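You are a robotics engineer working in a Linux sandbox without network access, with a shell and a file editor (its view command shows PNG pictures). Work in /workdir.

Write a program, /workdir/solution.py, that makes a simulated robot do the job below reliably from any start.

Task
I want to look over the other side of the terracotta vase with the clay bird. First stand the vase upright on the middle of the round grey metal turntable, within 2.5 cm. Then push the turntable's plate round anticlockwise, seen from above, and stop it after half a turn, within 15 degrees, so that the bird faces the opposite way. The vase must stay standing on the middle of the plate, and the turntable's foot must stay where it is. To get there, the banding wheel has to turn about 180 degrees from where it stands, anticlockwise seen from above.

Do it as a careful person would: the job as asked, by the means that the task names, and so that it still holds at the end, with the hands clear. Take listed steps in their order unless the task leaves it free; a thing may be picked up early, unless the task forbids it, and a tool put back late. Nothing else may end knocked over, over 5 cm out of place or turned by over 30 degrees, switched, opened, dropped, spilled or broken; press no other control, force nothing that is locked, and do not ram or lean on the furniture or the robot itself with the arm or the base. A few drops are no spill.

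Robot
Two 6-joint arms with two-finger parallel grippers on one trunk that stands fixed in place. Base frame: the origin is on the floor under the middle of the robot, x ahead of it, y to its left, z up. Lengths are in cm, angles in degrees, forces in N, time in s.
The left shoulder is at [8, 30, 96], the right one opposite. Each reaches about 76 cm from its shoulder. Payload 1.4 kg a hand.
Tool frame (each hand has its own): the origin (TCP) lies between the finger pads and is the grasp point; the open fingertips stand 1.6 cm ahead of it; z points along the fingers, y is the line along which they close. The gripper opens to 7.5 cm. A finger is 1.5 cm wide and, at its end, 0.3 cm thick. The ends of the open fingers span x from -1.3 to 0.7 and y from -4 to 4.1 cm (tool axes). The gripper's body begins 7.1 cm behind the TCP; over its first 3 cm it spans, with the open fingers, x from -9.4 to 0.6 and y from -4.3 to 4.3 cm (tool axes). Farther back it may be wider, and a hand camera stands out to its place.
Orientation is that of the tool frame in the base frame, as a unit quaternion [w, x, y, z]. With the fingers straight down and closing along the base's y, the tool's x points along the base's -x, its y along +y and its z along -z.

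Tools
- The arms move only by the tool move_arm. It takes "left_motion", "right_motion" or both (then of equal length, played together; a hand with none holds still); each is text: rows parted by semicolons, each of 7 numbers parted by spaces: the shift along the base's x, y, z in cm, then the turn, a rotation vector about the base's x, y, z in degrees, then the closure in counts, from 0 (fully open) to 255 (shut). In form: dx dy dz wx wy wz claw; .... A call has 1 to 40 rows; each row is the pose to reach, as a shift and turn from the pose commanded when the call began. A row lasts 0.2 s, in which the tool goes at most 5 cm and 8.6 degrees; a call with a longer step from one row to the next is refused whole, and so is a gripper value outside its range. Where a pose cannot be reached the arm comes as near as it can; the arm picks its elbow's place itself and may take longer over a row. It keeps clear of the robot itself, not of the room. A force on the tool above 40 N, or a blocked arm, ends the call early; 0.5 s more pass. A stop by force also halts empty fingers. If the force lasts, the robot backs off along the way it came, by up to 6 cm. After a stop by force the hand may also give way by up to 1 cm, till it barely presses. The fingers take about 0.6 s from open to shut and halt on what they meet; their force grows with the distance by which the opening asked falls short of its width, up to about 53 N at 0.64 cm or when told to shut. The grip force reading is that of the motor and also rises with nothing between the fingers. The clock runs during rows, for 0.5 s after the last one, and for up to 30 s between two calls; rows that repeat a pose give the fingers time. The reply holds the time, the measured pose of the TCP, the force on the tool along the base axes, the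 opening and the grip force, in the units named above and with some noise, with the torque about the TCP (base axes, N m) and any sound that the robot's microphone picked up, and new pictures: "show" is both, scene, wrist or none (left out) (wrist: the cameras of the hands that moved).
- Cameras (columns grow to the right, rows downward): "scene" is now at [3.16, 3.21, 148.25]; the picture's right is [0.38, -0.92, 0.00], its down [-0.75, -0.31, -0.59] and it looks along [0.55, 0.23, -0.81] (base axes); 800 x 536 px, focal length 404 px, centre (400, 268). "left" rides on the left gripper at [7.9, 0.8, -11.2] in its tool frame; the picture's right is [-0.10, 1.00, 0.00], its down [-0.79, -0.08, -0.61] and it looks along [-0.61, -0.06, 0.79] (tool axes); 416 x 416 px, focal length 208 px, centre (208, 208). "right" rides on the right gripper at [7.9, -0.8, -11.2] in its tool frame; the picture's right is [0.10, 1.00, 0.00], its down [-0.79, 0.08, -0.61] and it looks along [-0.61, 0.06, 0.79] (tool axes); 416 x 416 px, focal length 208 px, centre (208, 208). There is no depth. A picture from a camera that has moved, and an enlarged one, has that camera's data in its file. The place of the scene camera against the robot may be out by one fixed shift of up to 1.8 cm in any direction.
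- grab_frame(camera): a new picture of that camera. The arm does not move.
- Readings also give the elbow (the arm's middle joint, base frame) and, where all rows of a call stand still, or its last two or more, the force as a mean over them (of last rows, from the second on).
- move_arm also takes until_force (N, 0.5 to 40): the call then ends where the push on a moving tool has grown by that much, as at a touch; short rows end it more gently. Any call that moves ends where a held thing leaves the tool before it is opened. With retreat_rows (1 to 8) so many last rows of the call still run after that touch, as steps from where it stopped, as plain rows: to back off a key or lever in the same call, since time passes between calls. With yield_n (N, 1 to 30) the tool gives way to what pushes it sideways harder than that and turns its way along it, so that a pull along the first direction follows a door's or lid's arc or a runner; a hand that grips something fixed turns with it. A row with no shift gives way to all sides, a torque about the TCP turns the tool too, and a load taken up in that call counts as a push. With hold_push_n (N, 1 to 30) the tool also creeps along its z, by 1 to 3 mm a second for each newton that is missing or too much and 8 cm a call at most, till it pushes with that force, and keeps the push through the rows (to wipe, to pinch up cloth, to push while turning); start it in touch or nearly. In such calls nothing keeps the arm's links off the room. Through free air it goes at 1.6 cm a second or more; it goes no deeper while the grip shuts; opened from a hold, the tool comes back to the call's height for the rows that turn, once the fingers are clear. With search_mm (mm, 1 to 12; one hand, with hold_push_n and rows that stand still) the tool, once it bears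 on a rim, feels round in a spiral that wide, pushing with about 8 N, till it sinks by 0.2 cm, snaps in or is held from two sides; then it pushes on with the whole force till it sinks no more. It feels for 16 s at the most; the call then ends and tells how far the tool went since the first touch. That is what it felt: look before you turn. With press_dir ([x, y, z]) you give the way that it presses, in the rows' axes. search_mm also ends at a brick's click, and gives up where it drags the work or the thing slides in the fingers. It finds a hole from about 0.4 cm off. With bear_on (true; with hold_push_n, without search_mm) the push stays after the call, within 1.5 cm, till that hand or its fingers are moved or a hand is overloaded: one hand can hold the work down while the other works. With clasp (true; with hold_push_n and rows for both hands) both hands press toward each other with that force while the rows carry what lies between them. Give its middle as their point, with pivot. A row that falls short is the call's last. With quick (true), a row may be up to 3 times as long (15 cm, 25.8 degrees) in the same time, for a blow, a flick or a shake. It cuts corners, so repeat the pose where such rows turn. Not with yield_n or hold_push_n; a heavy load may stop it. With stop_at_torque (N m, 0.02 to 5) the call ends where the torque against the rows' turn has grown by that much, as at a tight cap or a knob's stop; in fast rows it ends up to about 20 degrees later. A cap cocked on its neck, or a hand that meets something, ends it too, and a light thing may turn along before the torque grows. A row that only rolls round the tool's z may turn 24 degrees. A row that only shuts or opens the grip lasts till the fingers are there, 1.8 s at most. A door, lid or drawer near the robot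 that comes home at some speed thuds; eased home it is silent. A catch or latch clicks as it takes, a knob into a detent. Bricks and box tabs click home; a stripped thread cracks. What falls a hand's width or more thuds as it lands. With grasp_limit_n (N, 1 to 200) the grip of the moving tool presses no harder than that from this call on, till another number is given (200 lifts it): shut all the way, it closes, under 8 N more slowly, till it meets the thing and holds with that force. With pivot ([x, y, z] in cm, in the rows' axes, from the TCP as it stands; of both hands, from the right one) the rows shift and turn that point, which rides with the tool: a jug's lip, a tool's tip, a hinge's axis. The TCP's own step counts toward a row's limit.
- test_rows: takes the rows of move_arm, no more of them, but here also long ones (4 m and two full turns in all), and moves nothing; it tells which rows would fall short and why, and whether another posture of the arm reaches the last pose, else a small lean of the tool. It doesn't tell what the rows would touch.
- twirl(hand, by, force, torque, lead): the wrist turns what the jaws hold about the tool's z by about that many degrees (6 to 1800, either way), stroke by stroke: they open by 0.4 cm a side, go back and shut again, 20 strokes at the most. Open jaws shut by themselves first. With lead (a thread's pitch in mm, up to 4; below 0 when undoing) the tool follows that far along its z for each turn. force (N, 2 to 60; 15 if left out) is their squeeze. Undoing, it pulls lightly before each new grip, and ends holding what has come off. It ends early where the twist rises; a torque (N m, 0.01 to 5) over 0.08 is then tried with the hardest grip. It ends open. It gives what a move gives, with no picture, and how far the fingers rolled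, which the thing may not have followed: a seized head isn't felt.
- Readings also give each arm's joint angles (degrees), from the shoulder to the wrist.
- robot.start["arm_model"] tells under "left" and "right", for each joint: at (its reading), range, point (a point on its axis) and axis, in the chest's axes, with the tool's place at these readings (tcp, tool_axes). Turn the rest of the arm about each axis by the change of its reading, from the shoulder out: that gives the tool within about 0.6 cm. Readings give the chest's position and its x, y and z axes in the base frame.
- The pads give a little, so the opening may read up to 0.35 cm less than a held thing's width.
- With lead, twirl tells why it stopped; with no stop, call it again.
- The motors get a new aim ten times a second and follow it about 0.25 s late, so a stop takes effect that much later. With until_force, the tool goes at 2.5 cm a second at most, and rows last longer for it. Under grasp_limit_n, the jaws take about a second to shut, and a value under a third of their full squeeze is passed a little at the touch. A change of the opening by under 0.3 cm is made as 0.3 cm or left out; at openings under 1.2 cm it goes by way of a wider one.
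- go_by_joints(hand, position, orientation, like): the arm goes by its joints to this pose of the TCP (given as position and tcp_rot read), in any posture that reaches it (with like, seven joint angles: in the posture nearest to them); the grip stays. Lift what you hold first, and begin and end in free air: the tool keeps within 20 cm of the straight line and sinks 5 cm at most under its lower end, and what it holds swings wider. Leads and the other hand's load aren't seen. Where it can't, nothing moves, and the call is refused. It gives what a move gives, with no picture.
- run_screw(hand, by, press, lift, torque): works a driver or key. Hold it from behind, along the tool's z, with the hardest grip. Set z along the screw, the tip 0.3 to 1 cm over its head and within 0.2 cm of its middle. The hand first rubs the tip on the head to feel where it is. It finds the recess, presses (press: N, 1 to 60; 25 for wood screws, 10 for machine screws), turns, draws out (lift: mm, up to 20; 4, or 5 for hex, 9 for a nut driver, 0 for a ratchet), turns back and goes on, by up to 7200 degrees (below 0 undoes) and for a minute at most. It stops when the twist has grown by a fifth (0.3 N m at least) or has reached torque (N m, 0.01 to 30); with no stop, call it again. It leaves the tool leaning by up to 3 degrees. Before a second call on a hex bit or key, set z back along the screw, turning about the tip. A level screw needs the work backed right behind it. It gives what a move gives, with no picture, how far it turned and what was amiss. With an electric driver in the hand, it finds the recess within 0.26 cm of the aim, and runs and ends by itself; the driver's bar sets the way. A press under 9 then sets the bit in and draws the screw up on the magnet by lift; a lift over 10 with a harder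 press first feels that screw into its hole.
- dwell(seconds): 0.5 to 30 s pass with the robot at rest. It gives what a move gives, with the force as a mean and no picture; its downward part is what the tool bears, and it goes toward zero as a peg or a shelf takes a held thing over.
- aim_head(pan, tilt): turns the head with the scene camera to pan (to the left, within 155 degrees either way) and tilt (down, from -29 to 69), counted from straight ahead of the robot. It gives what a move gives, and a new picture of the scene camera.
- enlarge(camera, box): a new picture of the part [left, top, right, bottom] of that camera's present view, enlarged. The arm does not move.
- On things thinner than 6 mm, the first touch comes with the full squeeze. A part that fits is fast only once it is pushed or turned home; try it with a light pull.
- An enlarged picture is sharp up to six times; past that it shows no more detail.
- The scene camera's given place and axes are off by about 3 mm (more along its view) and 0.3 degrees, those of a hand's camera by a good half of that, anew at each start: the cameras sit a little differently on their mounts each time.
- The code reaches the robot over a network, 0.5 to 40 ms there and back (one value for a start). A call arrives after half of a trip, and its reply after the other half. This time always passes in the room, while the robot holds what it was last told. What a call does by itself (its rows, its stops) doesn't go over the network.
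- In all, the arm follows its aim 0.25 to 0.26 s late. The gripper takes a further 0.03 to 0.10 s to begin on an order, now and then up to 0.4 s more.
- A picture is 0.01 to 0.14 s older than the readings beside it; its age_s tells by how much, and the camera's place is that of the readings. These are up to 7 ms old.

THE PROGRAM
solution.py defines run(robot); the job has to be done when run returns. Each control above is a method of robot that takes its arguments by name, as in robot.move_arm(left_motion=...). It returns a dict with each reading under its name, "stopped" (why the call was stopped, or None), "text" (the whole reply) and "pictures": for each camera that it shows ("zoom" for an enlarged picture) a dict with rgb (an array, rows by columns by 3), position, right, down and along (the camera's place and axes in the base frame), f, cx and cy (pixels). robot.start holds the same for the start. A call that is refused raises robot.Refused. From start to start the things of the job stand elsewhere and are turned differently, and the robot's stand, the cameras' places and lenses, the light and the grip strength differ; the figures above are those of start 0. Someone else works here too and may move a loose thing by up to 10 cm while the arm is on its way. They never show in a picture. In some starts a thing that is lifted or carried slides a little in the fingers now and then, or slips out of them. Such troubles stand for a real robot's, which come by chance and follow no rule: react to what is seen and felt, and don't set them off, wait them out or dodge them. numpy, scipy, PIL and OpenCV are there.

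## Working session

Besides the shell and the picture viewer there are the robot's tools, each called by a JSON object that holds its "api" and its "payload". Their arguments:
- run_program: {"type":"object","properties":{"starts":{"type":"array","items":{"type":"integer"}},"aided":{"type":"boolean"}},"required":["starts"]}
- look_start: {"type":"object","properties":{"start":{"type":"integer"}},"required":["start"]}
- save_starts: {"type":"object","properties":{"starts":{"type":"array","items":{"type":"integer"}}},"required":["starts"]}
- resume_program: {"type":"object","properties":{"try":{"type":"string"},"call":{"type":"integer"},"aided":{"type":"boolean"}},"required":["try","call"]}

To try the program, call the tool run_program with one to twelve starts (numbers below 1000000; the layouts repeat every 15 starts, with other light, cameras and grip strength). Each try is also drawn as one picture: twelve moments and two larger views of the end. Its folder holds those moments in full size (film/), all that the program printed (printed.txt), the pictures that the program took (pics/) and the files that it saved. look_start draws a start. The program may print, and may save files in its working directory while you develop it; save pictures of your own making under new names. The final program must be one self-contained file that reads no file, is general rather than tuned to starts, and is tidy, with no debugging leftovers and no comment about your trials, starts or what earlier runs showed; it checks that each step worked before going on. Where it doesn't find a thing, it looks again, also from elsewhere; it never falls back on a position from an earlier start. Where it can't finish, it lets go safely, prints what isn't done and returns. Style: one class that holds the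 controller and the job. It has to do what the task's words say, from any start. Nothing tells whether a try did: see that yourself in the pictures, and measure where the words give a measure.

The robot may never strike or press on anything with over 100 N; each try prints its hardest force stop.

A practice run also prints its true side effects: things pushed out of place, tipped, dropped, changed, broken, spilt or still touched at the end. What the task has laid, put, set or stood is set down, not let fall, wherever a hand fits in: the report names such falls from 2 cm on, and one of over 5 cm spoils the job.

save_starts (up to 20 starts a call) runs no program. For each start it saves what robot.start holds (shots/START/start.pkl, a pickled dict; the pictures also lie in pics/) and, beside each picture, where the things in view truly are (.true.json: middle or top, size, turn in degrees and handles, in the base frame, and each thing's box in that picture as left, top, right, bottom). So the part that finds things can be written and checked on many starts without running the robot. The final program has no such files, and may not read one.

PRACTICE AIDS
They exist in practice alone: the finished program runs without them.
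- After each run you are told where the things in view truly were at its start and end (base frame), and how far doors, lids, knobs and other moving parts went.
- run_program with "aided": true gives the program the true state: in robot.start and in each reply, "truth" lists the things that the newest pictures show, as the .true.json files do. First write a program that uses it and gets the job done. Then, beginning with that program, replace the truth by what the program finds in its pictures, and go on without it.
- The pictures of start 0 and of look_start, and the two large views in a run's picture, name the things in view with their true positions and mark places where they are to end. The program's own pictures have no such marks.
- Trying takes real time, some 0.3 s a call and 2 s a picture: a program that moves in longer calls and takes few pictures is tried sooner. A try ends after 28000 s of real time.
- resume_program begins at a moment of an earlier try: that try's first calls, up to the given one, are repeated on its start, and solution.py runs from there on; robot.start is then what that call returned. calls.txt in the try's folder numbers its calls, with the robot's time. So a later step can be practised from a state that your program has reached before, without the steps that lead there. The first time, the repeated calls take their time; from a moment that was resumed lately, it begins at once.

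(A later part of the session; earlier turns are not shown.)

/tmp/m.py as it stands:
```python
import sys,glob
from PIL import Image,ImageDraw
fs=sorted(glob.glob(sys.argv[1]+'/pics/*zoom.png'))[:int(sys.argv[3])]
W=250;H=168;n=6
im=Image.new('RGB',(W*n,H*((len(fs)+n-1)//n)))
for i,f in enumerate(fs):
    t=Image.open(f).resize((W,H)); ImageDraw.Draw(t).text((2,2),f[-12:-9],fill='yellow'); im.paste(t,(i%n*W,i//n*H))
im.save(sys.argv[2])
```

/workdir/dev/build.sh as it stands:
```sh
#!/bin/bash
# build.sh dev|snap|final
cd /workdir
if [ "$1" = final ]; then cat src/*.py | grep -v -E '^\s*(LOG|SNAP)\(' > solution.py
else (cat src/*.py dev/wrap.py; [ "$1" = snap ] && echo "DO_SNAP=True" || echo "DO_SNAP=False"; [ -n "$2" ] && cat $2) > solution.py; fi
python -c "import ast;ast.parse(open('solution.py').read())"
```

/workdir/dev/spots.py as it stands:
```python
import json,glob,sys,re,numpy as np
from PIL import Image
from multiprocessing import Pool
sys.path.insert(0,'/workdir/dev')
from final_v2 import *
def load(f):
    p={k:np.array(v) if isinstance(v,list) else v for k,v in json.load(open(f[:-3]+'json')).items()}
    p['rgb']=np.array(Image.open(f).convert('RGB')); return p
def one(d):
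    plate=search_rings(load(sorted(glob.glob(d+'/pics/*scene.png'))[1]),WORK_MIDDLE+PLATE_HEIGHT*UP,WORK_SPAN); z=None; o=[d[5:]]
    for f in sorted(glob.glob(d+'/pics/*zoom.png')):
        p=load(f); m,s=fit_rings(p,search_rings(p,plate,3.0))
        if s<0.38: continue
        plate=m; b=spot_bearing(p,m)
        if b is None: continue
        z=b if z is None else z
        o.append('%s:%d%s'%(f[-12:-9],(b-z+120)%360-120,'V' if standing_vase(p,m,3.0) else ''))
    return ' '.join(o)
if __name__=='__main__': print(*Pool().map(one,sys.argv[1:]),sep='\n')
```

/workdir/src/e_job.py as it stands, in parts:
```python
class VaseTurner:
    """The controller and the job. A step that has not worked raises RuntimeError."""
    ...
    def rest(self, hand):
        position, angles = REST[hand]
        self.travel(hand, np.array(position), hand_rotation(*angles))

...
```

```bash
cd /workdir && for d in runs/034*; do echo $d $(grep " lag" $d/log.txt | awk '{printf "%s ", $3}') $(grep "stroke went" $d/log.txt); done; sed -E 's/ +/ /g; s/ gap.*\| v .* w / w /' runs/034_start69/log.txt | grep "stroke\|felt" | cut -c1-120 | tail -12
```

```text
runs/034_start62 -0.07 -0.07 -0.13 -0.06 -0.01 -0.09 -0.04 -0.03 -0.09 0.27 0.74 stroke went 14.00 -14.00 7.00
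runs/034_start67 -0.12 -0.04 -0.09 -0.01 -0.06 -0.12 -0.04 -0.10 -0.15 -0.19 -0.10 0.19 0.65 stroke went -60.00 60.00 -0.50
runs/034_start68 -0.17 -0.15 -0.20 -0.12 -0.14 -0.14 -0.13 -0.16 -0.19 -0.09 0.41 0.89 -0.09 -0.05 -0.12 -0.09 -0.13 -0.09 -0.11 -0.04 -0.11 0.02 0.53 stroke went 100.00 -66.00 32.00 stroke went 32.00 -31.06 2.00
runs/034_start69 -0.01 0.07 -0.02 -0.03 -0.08 -0.00 0.11 0.56 stroke went 14.00 -14.00 5.00
22 stroke.felt_arc.shift t30 r [ 45.02 -12.65 85.89] Fz 1.5 w 0.3
23 stroke.felt_arc.shift t30 r [ 45.23 -12.7 85.8 ] Fz 4.2 w 3.3
24 stroke.felt_arc.shift t33 r [ 44.63 -13.03 86.07] Fz -3.3 w 2.4
25 turn_plate.stroke.shift t34 r [ 44.52 -13. 89.96] Fz -2.9 w 2.4
26 turn_plate.stroke.shift t36 r [ 44.81 -12.7 89.14] Fz 1.8 w 2.4
27 turn_plate.stroke.shift t38 r [ 44.41 -12.89 85.89] Fz 1.4 w 2.4
28 stroke.bear.shift t40 r [ 44.32 -12.8 85.76] Fz 4.3 w 2.7
29 turn_plate.stroke t41 r [ 43.71 -11.86 85.74] Fz 4.6 w -7.1
30 stroke.bear.shift t43 r [ 43.72 -11.63 85.86] Fz 2.1 w -9.2
31 turn_plate.stroke.shift t45 r [ 43.37 -11.84 87.65] Fz -2.5 w -9.2
32 turn_plate.stroke.shift t47 r [ 37.95 -15.3 98.62] Fz -2.6 w -9.2
 stroke went 14.00 -14.00 5.00
```

```bash
cd /workdir && cat > dev/x_res41.py <<'EOF'
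def _rh(self):
    self.rest('left'); self.rest('right'); self.turned=41.0
VaseTurner.raise_hands=_rh
EOF
dev/build.sh dev dev/x_res41.py
```

```text
(no output)
```

{"api": "resume_program", "payload": {"try": "031_start115", "call": 29, "aided": true}}

```text
start 115: the program ran to its end; ended at 254 s after 138 calls; force stops 0; side effects: none; picture: runs/035_start115/film.png
truly, at the start (base frame, cm): bird vase middle [42.5, 17.1, 84.9], turned 14.0 degrees; banding wheel plate top [46.4, -1.3, 84.4], turned -44.0 degrees; banding wheel middle [46.4, -1.3, 83.8], turned to -0.0 degrees (shut 0.0, open 360.0); clay ball middle [33.2, 36.2, 77.4]; banding wheel stand middle [46.4, -1.3, 79.1], turned -44.0 degrees; clay tub lid middle [52.8, 59.0, 81.3], turned -34.0 degrees; clay tub middle [52.8, 59.0, 78.8], turned -34.0 degrees; round rolling board middle [67.6, 15.0, 76.4], turned -44.0 degrees; right table drawer middle [69.4, -20.6, 67.8], slid to 0.0 (shut 0.0, open 25.0); kingfisher sketch middle [72.5, 49.1, 76.2], its own corners [[60.2, 45.6, 76.2], [71.7, 36.3, 76.3], [84.9, 52.7, 76.2], [73.3, 61.9, 76.2]], 100% lying open; small round clay cutter middle [8.3, 60.1, 77.2], turned -44.0 degrees
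truly, at the end (base frame, cm): bird vase middle [45.5, -1.7, 93.1], turned -42.0 degrees; banding wheel middle [46.4, -1.4, 83.8], turned to 186.4 degrees (shut 0.0, open 360.0); clay ball middle [33.2, 36.2, 77.4]; clay tub lid middle [52.8, 59.0, 81.3], turned -34.0 degrees; fan rotor middle [35.9, 78.8, 102.7], turned to 0.0 degrees (shut 0.0, open 180.0); clay tub middle [52.8, 59.0, 78.8], turned -34.0 degrees; banding wheel stand middle [46.4, -1.4, 79.1], turned -44.0 degrees; small round clay cutter middle [8.3, 60.1, 77.2], turned -44.0 degrees; left table drawer middle [18.8, 27.7, 67.8], slid to 0.0 (shut 0.0, open 25.0); large round clay cutter middle [14.1, 69.8, 77.2], turned -44.0 degrees; desk fan middle [37.3, 82.8, 96.1], turned -20.0 degrees
truly, parts that move: banding wheel turns from 0 (shut) to 360 (open) degrees: -0 at the start, -0 to 188.5 on the way, 186.4 at the end; right table drawer slides from 0 (shut) to 250 (open) mm: 0 at the start, 0 to 0 on the way, 0 at the end; fan rotor turns from 0 (shut) to 180 (open) degrees: 0 at the start, 0 to 0 on the way, 0 at the end; desk fan speed dial turns from 0 (shut) to 120 (open) degrees: 0 at the start, 0 to 0 on the way, 0 at the end; left table drawer slides from 0 (shut) to 250 (open) mm: 0 at the start, 0 to 0 on the way, 0 at the end
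Done: the vase stands on the plate, turned by 186 degrees.
```

```bash
cd /workdir && sed -E 's/ +/ /g' runs/035*/log.txt | grep "stroke went\|release\|SETBACK" | cut -c1-150; dev/build.sh final; cp solution.py dev/final_v3.py; awk 'length>100' solution.py; grep -c -E "LOG|SNAP|truth|open\(" solution.py; sed -n '/# Turning the plate/,$p' solution.py
```

```text
22 raise_vase.release.set_claw t81 l [35.35 24.26 91.71] Fz 2.1 gap 7.5 | v [-10.7 25.2 -8.2] yaw 138.0 tilt 0 w 40.9
24 raise_vase.release.shift t82 l [35.08 24.11 91.95] Fz 0.5 gap 7.5 | v [-10.7 25.2 -8.2] yaw 138.0 tilt 0 w 40.9
 stroke went 41.00 -41.00 6.00
88 stand_vase.release.set_claw t170 l [ 46.78 -1.82 100.5 ] Fz -0.4 gap 7.5 | v [0.9 0.3 0. ] yaw 137.0 tilt 0 w 5.5
 stroke went 6.00 66.00 81.00
 stroke went 81.00 66.00 152.50
 stroke went 152.50 28.15 186.00
0
    # Turning the plate

    def seen_arc(self, outward, foot):
        """The pad's way round the vase, laid out from where the right camera sees the vase."""
        seen, axis = self.sight_vase("right", foot + LIP_HEIGHT * UP, [UP])
        pad = self.tool_point("right", PAD)
        middle = pad + turn_between(axis, UP).apply(seen - pad) + self.plate - foot
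        return middle + (PUSH_RADIUS + 0.4 * (foot - self.plate) @ outward[0]) * outward

    def felt_arc(self, outward):
        """The pad's way on the empty plate, at the height where the sinking hand stays behind."""
        arc = self.plate + EMPTY_PUSH_RADIUS * outward
        for height in (8.0, 4.5):
            self.shift("right", arc[0] + height * UP - self.tool_point("right", PAD))
        free = self.tool_point("right", PAD)[2]
        for depth in np.arange(0.5, 9.5, 0.5):
            self.shift("right", -0.5 * UP)
            reached = self.tool_point("right", PAD)[2]
            if reached > free - depth + 0.5:
                self.shift("right", 2.0 * UP, step=0.2)
                return level(arc) + reached * UP
        raise RuntimeError("the finger did not find the plate")

    def stroke(self, angle, foot):
        """Lay a finger's pad on the plate and push it round by an angle."""
        near = bearing(self.arms["right"]["point"][0] - self.plate)
        rotation = hand_rotation(near + 180.0, 55.0, -90.0)
        lookout = self.plate + 13.0 * heading(near) + 15.0 * UP - rotation.apply(PAD)
        self.claws["right"] = AJAR
        self.travel("right", lookout, rotation)
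        outward = heading(near + angle * np.linspace(-0.5, 0.5, int(abs(angle) / 3.0) + 3))
        arc = self.felt_arc(outward) if foot is None else self.seen_arc(outward, foot)
        for height, step in ((4.0, 2.0), (2.0, 1.2), (0.0, 0.5)):
            self.shift("right", arc[0] + height * UP - self.tool_point("right", PAD), step=step)
        self.bear("right", -PUSH_FORCE)
        offset = self.aims["right"].position - arc[0]
        self.play("right", [Aim(place + offset, rotation, -PUSH_FORCE) for place in arc[1:]])
        self.turned += angle
        self.bear("right", 0.0)
        self.shift("right", 3.0 * UP, step=0.7)
        self.shift("right", lookout - self.aims["right"].position, step=2.0)

    def turn_plate(self, goal, foot=None):
        """Make one stroke towards a goal, with or without the vase, and see how far it went."""
        before = self.turned
        angle = np.clip((goal - before) / self.stroke_gain, -LONGEST_STROKE, LONGEST_STROKE)
        self.stroke(angle, foot)
        self.rest("right")
        self.measure_turn()
        self.stroke_gain = np.clip((self.turned - before) / angle, 0.9, 1.25)
        if abs(goal - self.turned) > abs(goal - before) - 2.0:
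            raise RuntimeError("the plate did not follow the finger")

    # The job

    def next_step(self):
        """Look at the wheel and the vase and do what is due; tell whether all was found done."""
        self.clear_hands()
        self.placed = False
        foot, axis = standing_vase(self.measure_turn(), self.plate, 7.0) or self.find_vase()
        self.placed = length(foot - self.plate) < (CENTRED if self.goal is None else STILL_CENTRED)
        if self.placed and self.goal is None:
            # A turn that the plate took while the vase was put on is split between the two.
            self.goal = 180.0 + 0.5 * np.clip(self.turned, -UNTURNED, UNTURNED)
        if lean(axis) > 20.0:
            self.recover(foot, axis)
        elif foot[2] < self.plate[2] - 0.5 * PLATE_HEIGHT and abs(self.turned) > UNTURNED:
            # The plate must make its whole half turn with the vase on it.
            self.goal = None
            self.turn_plate(0.0)
        elif not self.placed:
            self.stand_vase(foot)
        elif abs(self.goal - self.turned) > TURNED:
            self.turn_plate(self.goal, foot)
        else:
            return True
        return False

    def attempt(self, step):
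        """What a step returns, or False after a setback."""
        try:
            return step()
        except (RuntimeError, self.robot.Refused) as trouble:
            print(f"Setback: {trouble}.")
            self.setbacks += 1
            return False

    def run(self):
        self.attempt(self.raise_hands)
        for _ in range(MOST_STEPS):
            if self.attempt(self.next_step):
                print(f"Done: the vase stands on the plate, turned by {self.turned:.0f} degrees.")
                return
            if self.setbacks >= MOST_SETBACKS:
                break
        self.attempt(self.clear_hands)
        if not self.placed:
            print("Not done: the vase does not stand on the middle of the plate.")
        print(f"Not done: the plate has turned by {self.turned:.0f} of 180 degrees.")


def run(robot):
    VaseTurner(robot).run()
```

{"api": "run_program", "payload": {"starts": [125,126,127,128,129,130,131,132,133,134,135,136]}}

```text
start 125: the program ran to its end; ended at 135 s after 87 calls; force stops 0; side effects: none; picture: runs/036_start125/film.png
truly, at the start (base frame, cm): bird vase middle [38.6, 26.3, 85.0], turned 46.0 degrees; banding wheel plate top [44.6, 2.9, 84.5], turned -42.0 degrees; banding wheel middle [44.6, 2.9, 83.9], turned to -0.0 degrees (shut 0.0, open 360.0); round rolling board middle [65.3, 20.0, 76.5], turned -42.0 degrees; small clay lump middle [69.0, 23.3, 77.1]; clay ball middle [30.2, 40.0, 77.5]; banding wheel stand middle [44.6, 2.9, 79.2], turned -42.0 degrees; talc bottle cap middle [76.3, 11.9, 85.6], turned -42.0 degrees; talc bottle middle [76.3, 11.9, 81.1], turned -42.0 degrees; kingfisher sketch middle [69.1, 54.2, 76.3], its own corners [[56.9, 50.2, 76.3], [68.7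, 41.3, 76.3], [81.3, 58.1, 76.3], [69.5, 67.0, 76.3]], 100% lying open; clay tub lid middle [49.1, 63.4, 81.4], turned -32.0 degrees; clay tub middle [49.1, 63.4, 78.9], turned -32.0 degrees; ball stylus middle [85.3, 30.2, 76.8], turned -49.0 degrees; right table drawer middle [68.2, -15.7, 67.9], slid to 0.0 (shut 0.0, open 25.0); modelling stick middle [87.7, 34.7, 76.8], turned -37.0 degrees; needle tool middle [76.4, 1.8, 76.8], turned 54.0 degrees
truly, at the end (base frame, cm): bird vase middle [44.6, 3.0, 93.2], turned -130.0 degrees; banding wheel plate top [44.6, 2.9, 84.5], turned 143.0 degrees; banding wheel middle [44.6, 2.9, 83.9], turned to 184.8 degrees (shut 0.0, open 360.0); clay ball middle [30.2, 40.0, 77.5]; clay tub lid middle [49.1, 63.4, 81.4], turned -32.0 degrees; clay tub middle [49.1, 63.4, 78.9], turned -32.0 degrees; fan rotor middle [31.5, 82.7, 102.8], turned to 0.0 degrees (shut 0.0, open 180.0); left table drawer middle [16.1, 31.1, 67.9], slid to 0.0 (shut 0.0, open 25.0)
truly, parts that move: banding wheel turns from 0 (shut) to 360 (open) degrees: -0 at the start, -0.5 to 185.5 on the way, 184.8 at the end; right table drawer slides from 0 (shut) to 250 (open) mm: 0 at the start, 0 to 0 on the way, 0 at the end; fan rotor turns from 0 (shut) to 180 (open) degrees: 0 at the start, 0 to 0 on the way, 0 at the end; left table drawer slides from 0 (shut) to 250 (open) mm: 0 at the start, 0 to 0 on the way, 0 at the end
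Done: the vase stands on the plate, turned by 185 degrees.

start 126: the program ran to its end; ended at 136 s after 90 calls; force stops 0; side effects: none; picture: runs/036_start126/film.png
truly, at the start (base frame, cm): bird vase middle [51.2, 32.7, 85.4], turned -170.0 degrees; banding wheel plate top [46.7, -6.2, 85.0], turned -47.0 degrees; banding wheel middle [46.7, -6.2, 84.3], turned to -0.0 degrees (shut 0.0, open 360.0); clay ball middle [35.7, 32.1, 77.9]; banding wheel stand middle [46.7, -6.2, 79.6], turned -47.0 degrees; small round clay cutter middle [12.3, 57.4, 77.7], turned -47.0 degrees; right table drawer middle [68.5, -26.8, 68.3], slid to 0.0 (shut 0.0, open 25.0); clay tub lid middle [56.7, 53.6, 81.8], turned -37.0 degrees; clay tub middle [56.7, 53.6, 79.3], turned -37.0 degrees; needle tool middle [78.3, -10.2, 77.3], turned 49.0 degrees
truly, at the end (base frame, cm): bird vase middle [45.9, -6.2, 93.7], turned 12.0 degrees; banding wheel middle [46.7, -6.2, 84.3], turned to 181.4 degrees (shut 0.0, open 360.0); clay ball middle [35.7, 32.1, 77.9]; fan rotor middle [41.0, 74.5, 103.2], turned to 0.0 degrees (shut 0.0, open 180.0); clay tub lid middle [56.7, 53.6, 81.8], turned -37.0 degrees; banding wheel stand middle [46.7, -6.2, 79.6], turned -47.0 degrees; clay tub middle [56.7, 53.6, 79.3], turned -37.0 degrees; small round clay cutter middle [12.3, 57.4, 77.7], turned -47.0 degrees; desk fan speed dial middle [39.8, 71.9, 81.4], turned to 0.0 degrees (shut 0.0, open 120.0); large round clay cutter middle [18.6, 66.7, 77.7], turned -47.0 degrees; desk fan middle [42.6, 78.3, 96.7], turned -23.0 degrees
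truly, parts that move: banding wheel turns from 0 (shut) to 360 (open) degrees: -0 at the start, -3.8 to 181.4 on the way, 181.4 at the end; right table drawer slides from 0 (shut) to 250 (open) mm: 0 at the start, 0 to 0 on the way, 0 at the end; fan rotor turns from 0 (shut) to 180 (open) degrees: 0 at the start, 0 to 0 on the way, 0 at the end; desk fan speed dial turns from 0 (shut) to 120 (open) degrees: 0 at the start, 0 to 0 on the way, 0 at the end
Done: the vase stands on the plate, turned by 181 degrees.

start 127: the program ran to its end; ended at 135 s after 90 calls; force stops 0; side effects: none; picture: runs/036_start127/film.png
truly, at the start (base frame, cm): bird vase middle [41.9, 19.8, 84.3], turned -48.0 degrees; banding wheel plate top [45.9, -1.8, 83.8], turned -41.0 degrees; banding wheel middle [45.9, -1.8, 83.1], turned to -0.0 degrees (shut 0.0, open 360.0); clay ball middle [30.7, 34.9, 76.8]; banding wheel stand middle [45.9, -1.8, 78.4], turned -41.0 degrees; clay tub lid middle [49.1, 58.7, 80.7], turned -31.0 degrees; clay tub middle [49.1, 58.7, 78.2], turned -31.0 degrees; round rolling board middle [66.3, 15.6, 75.8], turned -41.0 degrees; kingfisher sketch middle [69.3, 49.9, 75.6], its own corners [[57.2, 45.7, 75.6], [69.2, 37.1, 75.6], [81.4, 54.2, 75.6], [69.4, 62.8, 75.6]], 100% lying open; right table drawer middle [70.0, -19.9, 67.1], slid to 0.0 (shut 0.0, open 25.0); talc bottle cap middle [77.4, 7.8, 84.9], turned -41.0 degrees; talc bottle middle [77.4, 7.8, 80.4], turned -41.0 degrees
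truly, at the end (base frame, cm): bird vase middle [46.2, -1.9, 92.5], turned 135.0 degrees; banding wheel plate top [45.9, -1.8, 83.8], turned 142.0 degrees; banding wheel middle [45.9, -1.8, 83.1], turned to 183.1 degrees (shut 0.0, open 360.0); clay ball middle [30.7, 34.9, 76.8]; clay tub lid middle [49.1, 58.7, 80.7], turned -31.0 degrees; clay tub middle [49.1, 58.7, 78.2], turned -31.0 degrees; banding wheel stand middle [45.9, -1.8, 78.4], turned -41.0 degrees; small round clay cutter middle [4.5, 57.4, 76.5], turned -41.0 degrees; desk fan middle [32.3, 81.6, 95.5], turned -17.0 degrees; left table drawer middle [16.8, 25.7, 67.1], slid to 0.0 (shut 0.0, open 25.0); large round clay cutter middle [9.8, 67.4, 76.5], turned -41.0 degrees
truly, parts that move: banding wheel turns from 0 (shut) to 360 (open) degrees: -0 at the start, -3 to 184.8 on the way, 183.1 at the end; right table drawer slides from 0 (shut) to 250 (open) mm: 0 at the start, 0 to 0 on the way, 0 at the end; fan rotor turns from 0 (shut) to 180 (open) degrees: 0 at the start, 0 to 0 on the way, 0 at the end; desk fan speed dial turns from 0 (shut) to 120 (open) degrees: 0 at the start, 0 to 0 on the way, 0 at the end; left table drawer slides from 0 (shut) to 250 (open) mm: 0 at the start, 0 to 0 on the way, 0 at the end
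Done: the vase stands on the plate, turned by 183 degrees.

start 128: the program ran to its end; ended at 134 s after 90 calls; force stops 0; side effects: none; picture: runs/036_start128/film.png
truly, at the start (base frame, cm): bird vase middle [49.0, 20.0, 85.2], turned 121.0 degrees; banding wheel plate top [49.3, -1.7, 84.7], turned -43.0 degrees; banding wheel middle [49.3, -1.7, 84.1], turned to -0.0 degrees (shut 0.0, open 360.0); clay ball middle [35.9, 35.8, 77.7]; banding wheel stand middle [49.3, -1.7, 79.4], turned -43.0 degrees; clay tub lid middle [55.4, 58.6, 81.6], turned -33.0 degrees; clay tub middle [55.4, 58.6, 79.1], turned -33.0 degrees; round rolling board middle [70.5, 14.8, 76.7], turned -43.0 degrees; right table drawer middle [72.5, -20.9, 68.1], slid to 0.0 (shut 0.0, open 25.0); kingfisher sketch middle [75.1, 48.9, 76.5], its own corners [[62.8, 45.3, 76.5], [74.4, 36.1, 76.6], [87.5, 52.5, 76.5], [75.9, 61.7, 76.5]], 100% lying open; small round clay cutter middle [10.8, 59.4, 77.5], turned -43.0 degrees
truly, at the end (base frame, cm): bird vase middle [49.5, -1.8, 93.4], turned -56.0 degrees; banding wheel plate top [49.3, -1.7, 84.7], turned 141.0 degrees; banding wheel middle [49.3, -1.7, 84.1], turned to 184.1 degrees (shut 0.0, open 360.0); clay ball middle [35.9, 35.8, 77.7]; clay tub lid middle [55.4, 58.6, 81.6], turned -33.0 degrees; fan rotor middle [38.3, 78.4, 103.0], turned to 0.0 degrees (shut 0.0, open 180.0); clay tub middle [55.4, 58.6, 79.1], turned -33.0 degrees; small round clay cutter middle [10.8, 59.4, 77.5], turned -43.0 degrees; left table drawer middle [21.6, 27.2, 68.1], slid to 0.0 (shut 0.0, open 25.0); banding wheel stand middle [49.3, -1.7, 79.4], turned -43.0 degrees; large round clay cutter middle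 [16.6, 69.2, 77.5], turned -43.0 degrees; desk fan middle [39.7, 82.3, 96.4], turned -19.0 degrees
truly, parts that move: banding wheel turns from 0 (shut) to 360 (open) degrees: -0 at the start, -4 to 185.1 on the way, 184.1 at the end; right table drawer slides from 0 (shut) to 250 (open) mm: 0 at the start, 0 to 0 on the way, 0 at the end; fan rotor turns from 0 (shut) to 180 (open) degrees: 0 at the start, 0 to 0 on the way, 0 at the end; left table drawer slides from 0 (shut) to 250 (open) mm: 0 at the start, 0 to 0 on the way, 0 at the end
Done: the vase stands on the plate, turned by 183 degrees.

start 129: the program ran to its end; ended at 133 s after 87 calls; force stops 0; side effects: none; picture: runs/036_start129/film.png
truly, at the start (base frame, cm): bird vase middle [60.4, 24.1, 84.7], turned 93.0 degrees; banding wheel plate top [51.9, -8.1, 84.2], turned -51.0 degrees; banding wheel middle [51.9, -8.1, 83.6], turned to -0.0 degrees (shut 0.0, open 360.0); clay ball middle [43.4, 30.8, 77.2]; banding wheel stand middle [51.9, -8.1, 78.9], turned -51.0 degrees; clay tub lid middle [65.7, 50.9, 81.1], turned -41.0 degrees; clay tub middle [65.7, 50.9, 78.6], turned -41.0 degrees; round rolling board middle [75.0, 5.5, 76.2], turned -51.0 degrees
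truly, at the end (base frame, cm): bird vase middle [51.7, -7.7, 92.9], turned -87.0 degrees; banding wheel middle [51.9, -8.1, 83.6], turned to 183.5 degrees (shut 0.0, open 360.0); clay ball middle [43.4, 30.8, 77.2]; small round clay cutter middle [21.6, 57.5, 77.0], turned -51.0 degrees; fan rotor middle [51.3, 72.7, 102.5], turned to 0.0 degrees (shut 0.0, open 180.0); banding wheel stand middle [51.9, -8.1, 78.9], turned -51.0 degrees; large round clay cutter middle [28.5, 66.4, 77.0], turned -51.0 degrees; clay tub lid middle [65.7, 50.9, 81.1], turned -41.0 degrees; clay tub middle [65.7, 50.9, 78.6], turned -41.0 degrees; desk fan middle [53.2, 76.5, 95.9], turned -27.0 degrees
truly, parts that move: banding wheel turns from 0 (shut) to 360 (open) degrees: -0 at the start, -4.4 to 184.6 on the way, 183.5 at the end; fan rotor turns from 0 (shut) to 180 (open) degrees: 0 at the start, 0 to 0 on the way, 0 at the end
Done: the vase stands on the plate, turned by 183 degrees.

start 130: the program ran to its end; ended at 133 s after 85 calls; force stops 0; side effects: none; picture: runs/036_start130/film.png
truly, at the start (base frame, cm): bird vase middle [42.5, 17.1, 83.7], turned 14.0 degrees; banding wheel plate top [46.4, -1.3, 83.3], turned -44.0 degrees; banding wheel middle [46.4, -1.3, 82.6], turned to -0.0 degrees (shut 0.0, open 360.0); clay ball middle [33.2, 36.2, 76.2]; banding wheel stand middle [46.4, -1.3, 77.9], turned -44.0 degrees; clay tub lid middle [52.8, 59.0, 80.1], turned -34.0 degrees; rolled clay beak middle [66.1, 13.0, 75.7]; clay tub middle [52.8, 59.0, 77.6], turned -34.0 degrees; round rolling board middle [67.6, 15.0, 75.3], turned -44.0 degrees; right table drawer middle [69.4, -20.6, 66.6], slid to 0.0 (shut 0.0, open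 25.0); kingfisher sketch middle [72.5, 49.1, 75.1], its own corners [[60.2, 45.6, 75.0], [71.7, 36.3, 75.1], [84.9, 52.7, 75.0], [73.3, 61.9, 75.1]], 100% lying open
truly, at the end (base frame, cm): bird vase middle [46.0, -1.0, 92.0], turned -166.0 degrees; banding wheel middle [46.4, -1.3, 82.6], turned to 181.2 degrees (shut 0.0, open 360.0); clay ball middle [33.2, 36.2, 76.2]; clay tub lid middle [52.8, 59.0, 80.1], turned -34.0 degrees; clay tub middle [52.8, 59.0, 77.6], turned -34.0 degrees; banding wheel stand middle [46.4, -1.3, 77.9], turned -44.0 degrees; small round clay cutter middle [8.3, 60.1, 76.0], turned -44.0 degrees; desk fan speed dial middle [34.9, 76.2, 79.7], turned to 0.0 degrees (shut 0.0, open 120.0); left table drawer middle [18.8, 27.7, 66.6], slid to 0.0 (shut 0.0, open 25.0)
truly, parts that move: banding wheel turns from 0 (shut) to 360 (open) degrees: -0 at the start, -2.3 to 181.7 on the way, 181.2 at the end; right table drawer slides from 0 (shut) to 250 (open) mm: 0 at the start, 0 to 0 on the way, 0 at the end; fan rotor turns from 0 (shut) to 180 (open) degrees: 0 at the start, 0 to 0 on the way, 0 at the end; desk fan speed dial turns from 0 (shut) to 120 (open) degrees: 0 at the start, 0 to 0 on the way, 0 at the end; left table drawer slides from 0 (shut) to 250 (open) mm: 0 at the start, 0 to 0 on the way, 0 at the end
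Done: the vase stands on the plate, turned by 181 degrees.

start 131: the program ran to its end; ended at 171 s after 126 calls; force stops 0; side effects: none; picture: runs/036_start131/film.png
truly, at the start (base frame, cm): bird vase middle [53.4, 15.2, 83.9], turned -61.0 degrees; banding wheel plate top [42.9, -10.2, 83.4], turned -51.0 degrees; banding wheel middle [42.9, -10.2, 82.8], turned to -0.0 degrees (shut 0.0, open 360.0); clay ball middle [34.6, 28.8, 76.4]; banding wheel stand middle [42.9, -10.2, 78.1], turned -51.0 degrees; clay tub lid middle [57.0, 48.8, 80.3], turned -41.0 degrees; clay tub middle [57.0, 48.8, 77.8], turned -41.0 degrees; fan rotor middle [42.7, 70.7, 101.7], turned to 0.0 degrees (shut 0.0, open 180.0)
truly, at the end (base frame, cm): bird vase middle [42.8, -10.5, 92.2], turned 126.0 degrees; banding wheel middle [42.9, -10.2, 82.8], turned to 184.5 degrees (shut 0.0, open 360.0); fan rotor middle [42.7, 70.7, 101.7], turned to 0.0 degrees (shut 0.0, open 180.0); clay ball middle [34.6, 28.8, 76.4]; banding wheel stand middle [42.9, -10.2, 78.1], turned -51.0 degrees; clay tub lid middle [57.0, 48.8, 80.3], turned -41.0 degrees; desk fan speed dial middle [41.4, 68.1, 79.9], turned to 0.0 degrees (shut 0.0, open 120.0); small round clay cutter middle [12.9, 55.6, 76.2], turned -51.0 degrees; clay tub middle [57.0, 48.8, 77.8], turned -41.0 degrees; large round clay cutter middle [19.9, 64.5, 76.2], turned -51.0 degrees; desk fan middle [44.6, 74.4, 95.2], turned -27.0 degrees; right table drawer middle [63.3, -32.3, 66.8], slid to 0.0 (shut 0.0, open 25.0)
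truly, parts that move: banding wheel turns from 0 (shut) to 360 (open) degrees: -0 at the start, -0 to 187.1 on the way, 184.5 at the end; fan rotor turns from 0 (shut) to 180 (open) degrees: 0 at the start, 0 to 0 on the way, 0 at the end; desk fan speed dial turns from 0 (shut) to 120 (open) degrees: 0 at the start, 0 to 0 on the way, 0 at the end; right table drawer slides from 0 (shut) to 250 (open) mm: 0 at the start, 0 to 0 on the way, 0 at the end
Setback: stopped in row 11 (left hand): the held thing left the tool; the commanded pose is now the measured one.
Done: the vase stands on the plate, turned by 184 degrees.

start 132: the program ran to its end; ended at 141 s after 95 calls; force stops 0; side effects: none; picture: runs/036_start132/film.png
truly, at the start (base frame, cm): bird vase middle [49.1, 27.7, 85.4], turned 23.0 degrees; banding wheel plate top [50.1, 1.6, 84.9], turned -44.0 degrees; banding wheel middle [50.1, 1.6, 84.2], turned to -0.0 degrees (shut 0.0, open 360.0); clay ball middle [37.1, 39.2, 77.9]; banding wheel stand middle [50.1, 1.6, 79.6], turned -44.0 degrees; small round clay cutter middle [12.3, 63.2, 77.7], turned -44.0 degrees; right table drawer middle [73.0, -17.9, 68.2], slid to 0.0 (shut 0.0, open 25.0); clay tub lid middle [56.9, 61.8, 81.8], turned -34.0 degrees; clay tub middle [56.9, 61.8, 79.3], turned -34.0 degrees; round rolling board middle [71.5, 17.8, 76.9], turned -44.0 degrees
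truly, at the end (base frame, cm): bird vase middle [49.9, 2.0, 93.6], turned -158.0 degrees; banding wheel plate top [50.1, 1.6, 84.9], turned 137.0 degrees; banding wheel middle [50.1, 1.6, 84.2], turned to 180.9 degrees (shut 0.0, open 360.0); clay ball middle [37.1, 39.2, 77.9]; clay tub lid middle [56.9, 61.8, 81.8], turned -34.0 degrees; left table drawer middle [22.7, 30.8, 68.2], slid to 0.0 (shut 0.0, open 25.0); fan rotor middle [40.0, 81.8, 103.2], turned to 0.0 degrees (shut 0.0, open 180.0); small round clay cutter middle [12.3, 63.2, 77.7], turned -44.0 degrees; clay tub middle [56.9, 61.8, 79.3], turned -34.0 degrees; banding wheel stand middle [50.1, 1.6, 79.6], turned -44.0 degrees; large round clay cutter middle [18.1, 72.8, 77.7], turned -44.0 degrees
truly, parts that move: banding wheel turns from 0 (shut) to 360 (open) degrees: -0 at the start, -2.9 to 182.1 on the way, 180.9 at the end; right table drawer slides from 0 (shut) to 250 (open) mm: 0 at the start, 0 to 0 on the way, 0 at the end; fan rotor turns from 0 (shut) to 180 (open) degrees: 0 at the start, 0 to 0 on the way, 0 at the end; left table drawer slides from 0 (shut) to 250 (open) mm: 0 at the start, 0 to 0 on the way, 0 at the end
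Done: the vase stands on the plate, turned by 180 degrees.

start 133: the program ran to its end; ended at 140 s after 93 calls; force stops 0; side effects: none; picture: runs/036_start133/film.png
truly, at the start (base frame, cm): bird vase middle [57.3, 34.4, 85.6], turned 97.0 degrees; banding wheel plate top [46.1, -2.0, 85.2], turned -46.0 degrees; banding wheel middle [46.1, -2.0, 84.5], turned to -0.0 degrees (shut 0.0, open 360.0); clay ball middle [34.6, 36.1, 78.1]; desk fan speed dial middle [38.2, 75.9, 81.7], turned to 0.0 degrees (shut 0.0, open 120.0); clay tub lid middle [55.3, 57.9, 82.1], turned -36.0 degrees; large round clay cutter middle [17.1, 70.5, 77.9], turned -46.0 degrees; small round clay cutter middle [10.8, 61.1, 77.9], turned -46.0 degrees; clay tub middle [55.3, 57.9, 79.5], turned -36.0 degrees; desk fan middle [40.9, 82.4, 96.9], turned -22.0 degrees; fan rotor middle [39.3, 78.6, 103.4], turned to 0.0 degrees (shut 0.0, open 180.0); banding wheel stand middle [46.1, -2.0, 79.8], turned -46.0 degrees; right table drawer middle [68.2, -22.4, 68.5], slid to 0.0 (shut 0.0, open 25.0); needle tool middle [77.7, -5.6, 77.5], turned 50.0 degrees; kingfisher sketch middle [74.5, 47.2, 77.0], its own corners [[62.0, 44.2, 77.0], [73.1, 34.4, 77.0], [87.0, 50.2, 77.0], [75.9, 60.0, 77.0]], 100% lying open
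truly, at the end (base frame, cm): bird vase middle [46.5, -2.7, 93.9], turned -82.0 degrees; banding wheel middle [46.1, -2.0, 84.5], turned to 181.1 degrees (shut 0.0, open 360.0); clay ball middle [34.6, 36.1, 78.1]; clay tub lid middle [55.3, 57.9, 82.1], turned -36.0 degrees; fan rotor middle [39.3, 78.6, 103.4], turned to 0.0 degrees (shut 0.0, open 180.0); clay tub middle [55.3, 57.9, 79.5], turned -36.0 degrees; banding wheel stand middle [46.1, -2.0, 79.8], turned -46.0 degrees; small round clay cutter middle [10.8, 61.1, 77.9], turned -46.0 degrees; large round clay cutter middle [17.1, 70.5, 77.9], turned -46.0 degrees
truly, parts that move: banding wheel turns from 0 (shut) to 360 (open) degrees: -0 at the start, -4 to 181.2 on the way, 181.1 at the end; desk fan speed dial turns from 0 (shut) to 120 (open) degrees: 0 at the start, 0 to 0 on the way, 0 at the end; fan rotor turns from 0 (shut) to 180 (open) degrees: 0 at the start, 0 to 0 on the way, 0 at the end; right table drawer slides from 0 (shut) to 250 (open) mm: 0 at the start, 0 to 0 on the way, 0 at the end
Done: the vase stands on the plate, turned by 180 degrees.

start 134: the program ran to its end; ended at 142 s after 94 calls; force stops 0; side effects: none; picture: runs/036_start134/film.png
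truly, at the start (base frame, cm): bird vase middle [61.6, 32.5, 85.3], turned 174.0 degrees; banding wheel plate top [47.9, -3.5, 84.8], turned -51.0 degrees; banding wheel middle [47.9, -3.5, 84.2], turned to -0.0 degrees (shut 0.0, open 360.0); clay ball middle [39.6, 35.4, 77.8]; banding wheel stand middle [47.9, -3.5, 79.5], turned -51.0 degrees; clay tub lid middle [62.0, 55.4, 81.7], turned -41.0 degrees; clay tub middle [62.0, 55.4, 79.2], turned -41.0 degrees; right table drawer middle [68.2, -25.7, 68.2], slid to 0.0 (shut 0.0, open 25.0); round rolling board middle [71.1, 9.9, 76.8], turned -51.0 degrees; small round clay cutter middle [18.0, 62.3, 77.6], turned -51.0 degrees; needle tool middle [79.1, -9.8, 77.1], turned 45.0 degrees; kingfisher sketch middle [80.3, 43.1, 76.6], its own corners [[67.6, 41.2, 76.6], [77.8, 30.5, 76.7], [93.0, 45.1, 76.6], [82.7, 55.7, 76.6]], 100% lying open
truly, at the end (base frame, cm): bird vase middle [47.0, -3.9, 93.5], turned -4.0 degrees; banding wheel middle [47.9, -3.5, 84.2], turned to 183.0 degrees (shut 0.0, open 360.0); clay ball middle [39.6, 35.4, 77.8]; small round clay cutter middle [18.0, 62.3, 77.6], turned -51.0 degrees; clay tub lid middle [62.0, 55.4, 81.7], turned -41.0 degrees; left table drawer middle [24.3, 28.8, 68.2], slid to 0.0 (shut 0.0, open 25.0); fan rotor middle [47.8, 77.3, 103.1], turned to 0.0 degrees (shut 0.0, open 180.0); banding wheel stand middle [47.9, -3.5, 79.5], turned -51.0 degrees; clay tub middle [62.0, 55.4, 79.2], turned -41.0 degrees; large round clay cutter middle [25.0, 71.1, 77.6], turned -51.0 degrees
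truly, parts that move: banding wheel turns from 0 (shut) to 360 (open) degrees: -0 at the start, -5.6 to 183.9 on the way, 183 at the end; right table drawer slides from 0 (shut) to 250 (open) mm: 0 at the start, 0 to 0 on the way, 0 at the end; fan rotor turns from 0 (shut) to 180 (open) degrees: 0 at the start, 0 to 0 on the way, 0 at the end; left table drawer slides from 0 (shut) to 250 (open) mm: 0 at the start, 0 to 0 on the way, 0 at the end
Done: the vase stands on the plate, turned by 182 degrees.

start 135: the program ran to its end; ended at 137 s after 88 calls; force stops 0; side effects: none; picture: runs/036_start135/film.png
truly, at the start (base frame, cm): bird vase middle [49.1, 28.3, 84.2], turned 146.0 degrees; banding wheel plate top [46.8, -1.1, 83.7], turned -51.0 degrees; banding wheel middle [46.8, -1.1, 83.0], turned to -0.0 degrees (shut 0.0, open 360.0); clay ball middle [38.2, 37.7, 76.7]; banding wheel stand middle [46.8, -1.1, 78.4], turned -51.0 degrees; right table drawer middle [67.3, -23.1, 67.0], slid to 0.0 (shut 0.0, open 25.0); small round clay cutter middle [16.4, 64.4, 76.5], turned -51.0 degrees; clay tub lid middle [60.5, 57.9, 80.6], turned -41.0 degrees; clay tub middle [60.5, 57.9, 78.1], turned -41.0 degrees; rolled clay beak middle [68.1, 10.6, 76.2]; needle tool middle [78.1, -7.1, 76.0], turned 45.0 degrees; round rolling board middle [69.9, 12.5, 75.7], turned -51.0 degrees
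truly, at the end (base frame, cm): bird vase middle [46.4, -1.4, 92.4], turned -33.0 degrees; banding wheel plate top [46.8, -1.1, 83.7], turned 131.0 degrees; banding wheel middle [46.8, -1.1, 83.0], turned to 181.5 degrees (shut 0.0, open 360.0); clay ball middle [38.2, 37.7, 76.7]; clay tub lid middle [60.5, 57.9, 80.6], turned -41.0 degrees; small round clay cutter middle [16.4, 64.4, 76.5], turned -51.0 degrees; fan rotor middle [46.0, 79.7, 102.0], turned to 0.0 degrees (shut 0.0, open 180.0); clay tub middle [60.5, 57.9, 78.1], turned -41.0 degrees; banding wheel stand middle [46.8, -1.1, 78.4], turned -51.0 degrees; large round clay cutter middle [23.3, 73.3, 76.5], turned -51.0 degrees
truly, parts that move: banding wheel turns from 0 (shut) to 360 (open) degrees: -0 at the start, -5.1 to 181.8 on the way, 181.5 at the end; right table drawer slides from 0 (shut) to 250 (open) mm: 0 at the start, 0 to 0 on the way, 0 at the end; fan rotor turns from 0 (shut) to 180 (open) degrees: 0 at the start, 0 to 0 on the way, 0 at the end
Done: the vase stands on the plate, turned by 181 degrees.

start 136: the program ran to its end; ended at 143 s after 97 calls; force stops 0; side effects: none; picture: runs/036_start136/film.png
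truly, at the start (base frame, cm): bird vase middle [55.4, 35.8, 84.9], turned 166.0 degrees; banding wheel plate top [49.5, -1.8, 84.4], turned -44.0 degrees; banding wheel middle [49.5, -1.8, 83.8], turned to -0.0 degrees (shut 0.0, open 360.0); clay ball middle [36.4, 35.8, 77.4]; desk fan speed dial middle [38.2, 75.7, 80.9], turned to 0.0 degrees (shut 0.0, open 120.0); large round clay cutter middle [17.4, 69.4, 77.2], turned -44.0 degrees; small round clay cutter middle [11.5, 59.7, 77.2], turned -44.0 degrees; clay tub lid middle [56.1, 58.4, 81.3], turned -34.0 degrees; clay tub middle [56.1, 58.4, 78.8], turned -34.0 degrees; desk fan middle [40.6, 82.3, 96.2], turned -20.0 degrees; banding wheel stand middle [49.5, -1.8, 79.1], turned -44.0 degrees; right table drawer middle [72.4, -21.2, 67.8], slid to 0.0 (shut 0.0, open 25.0)
truly, at the end (base frame, cm): bird vase middle [49.3, -2.3, 93.2], turned -14.0 degrees; banding wheel plate top [49.5, -1.8, 84.4], turned 134.0 degrees; banding wheel middle [49.5, -1.8, 83.8], turned to 178.4 degrees (shut 0.0, open 360.0); clay ball middle [36.4, 35.8, 77.4]; fan rotor middle [39.2, 78.4, 102.7], turned to 0.0 degrees (shut 0.0, open 180.0); clay tub lid middle [56.1, 58.4, 81.3], turned -34.0 degrees; small round clay cutter middle [11.5, 59.7, 77.2], turned -44.0 degrees; clay tub middle [56.1, 58.4, 78.8], turned -34.0 degrees; banding wheel stand middle [49.5, -1.8, 79.1], turned -44.0 degrees; large round clay cutter middle [17.4, 69.4, 77.2], turned -44.0 degrees; left table drawer middle [22.0, 27.3, 67.8], slid to 0.0 (shut 0.0, open 25.0)
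truly, parts that move: banding wheel turns from 0 (shut) to 360 (open) degrees: -0 at the start, -4.4 to 178.5 on the way, 178.4 at the end; desk fan speed dial turns from 0 (shut) to 120 (open) degrees: 0 at the start, 0 to 0 on the way, 0 at the end; right table drawer slides from 0 (shut) to 250 (open) mm: 0 at the start, 0 to 0 on the way, 0 at the end; fan rotor turns from 0 (shut) to 180 (open) degrees: 0 at the start, 0 to 0 on the way, 0 at the end; left table drawer slides from 0 (shut) to 250 (open) mm: 0 at the start, 0 to 0 on the way, 0 at the end
Done: the vase stands on the plate, turned by 178 degrees.
```

```bash
cd /workdir && python dev/spots.py runs/036* | sed -E 's/ [0-9]{3}:/ /g'
```

```text
036_start125 0 0 0 1 1V 70V 70V 139V 139V 184V 184V
036_start126 0 0 0 0 0 0V 67V 67V 135V 135V 181V 181V
036_start127 0 0 0 0 0 0V 67V 67V 137V 137V 182V 182V
036_start128 0 0 0 0 0V 0V 68V 68V 137V 137V 183V 183V
036_start129 0 0 0 1 1V 73V 73V 140V 140V 183V 183V
036_start130 0 0 0 1 1V 78V 78V 156V 156V 181V 181V
036_start131 0 0 0 0 0 0 0 1 3V 75V 75V 145V 145V 184V 184V
036_start132 0 0 0 0 0 0V 70V 70V 141V 141V 180V 180V
036_start133 0 0 0 0 0 0 0V 71V 71V 139V 139V 180V 180V
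036_start134 0 0 0 0 0V 0V 74V 74V 145V 145V 182V 182V
036_start135 0 0 0 0 0 0V 76V 76V 146V 146V 180V 180V
036_start136 0 0 0 0 0 -2 -2V 72V 72V 145V 145V 177V 177V
```

```bash
cd /workdir && cmp solution.py dev/final_v3.py && echo same && python /tmp/m.py runs/036_start131 /tmp/m131.png 18
```

```text
same
```

View /tmp/m131.png

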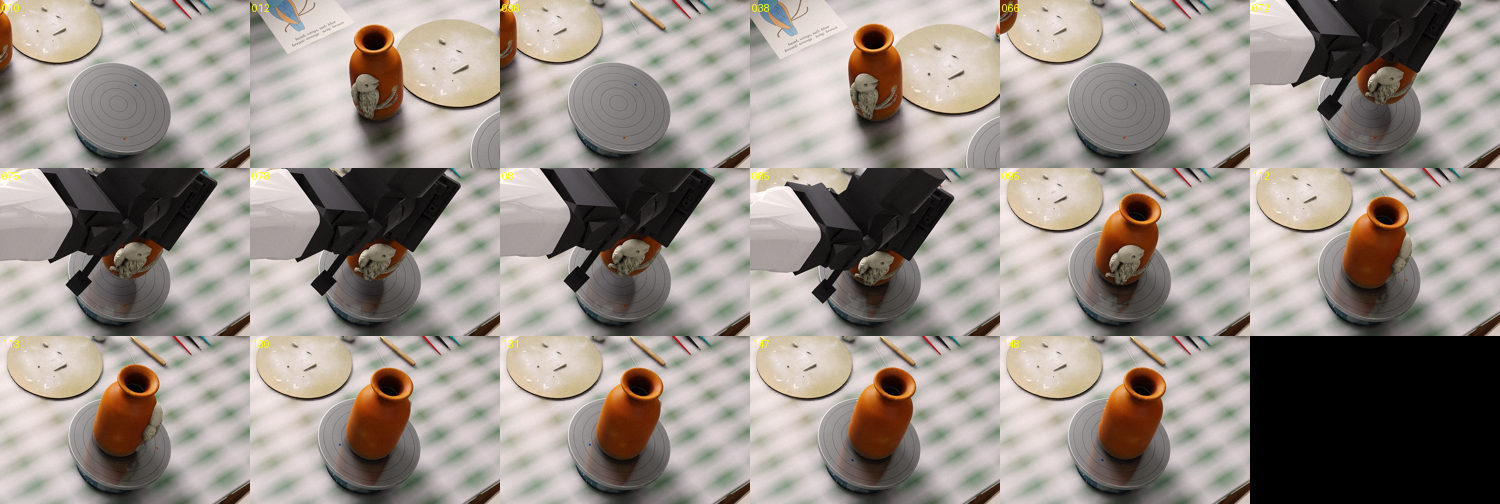

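```bash
cd /workdir && grep -c -E "left the tool|slipped" runs/*_start60/printed.txt runs/02[67]*/printed.txt runs/031*/printed.txt runs/036*/printed.txt | grep -v ":0"; ls -d runs/*_start60
```

```text
runs/027_start104/printed.txt:1
runs/027_start111/printed.txt:1
runs/031_start115/printed.txt:1
runs/031_start118/printed.txt:1
runs/031_start119/printed.txt:2
runs/036_start131/printed.txt:1
runs/024_start60
```

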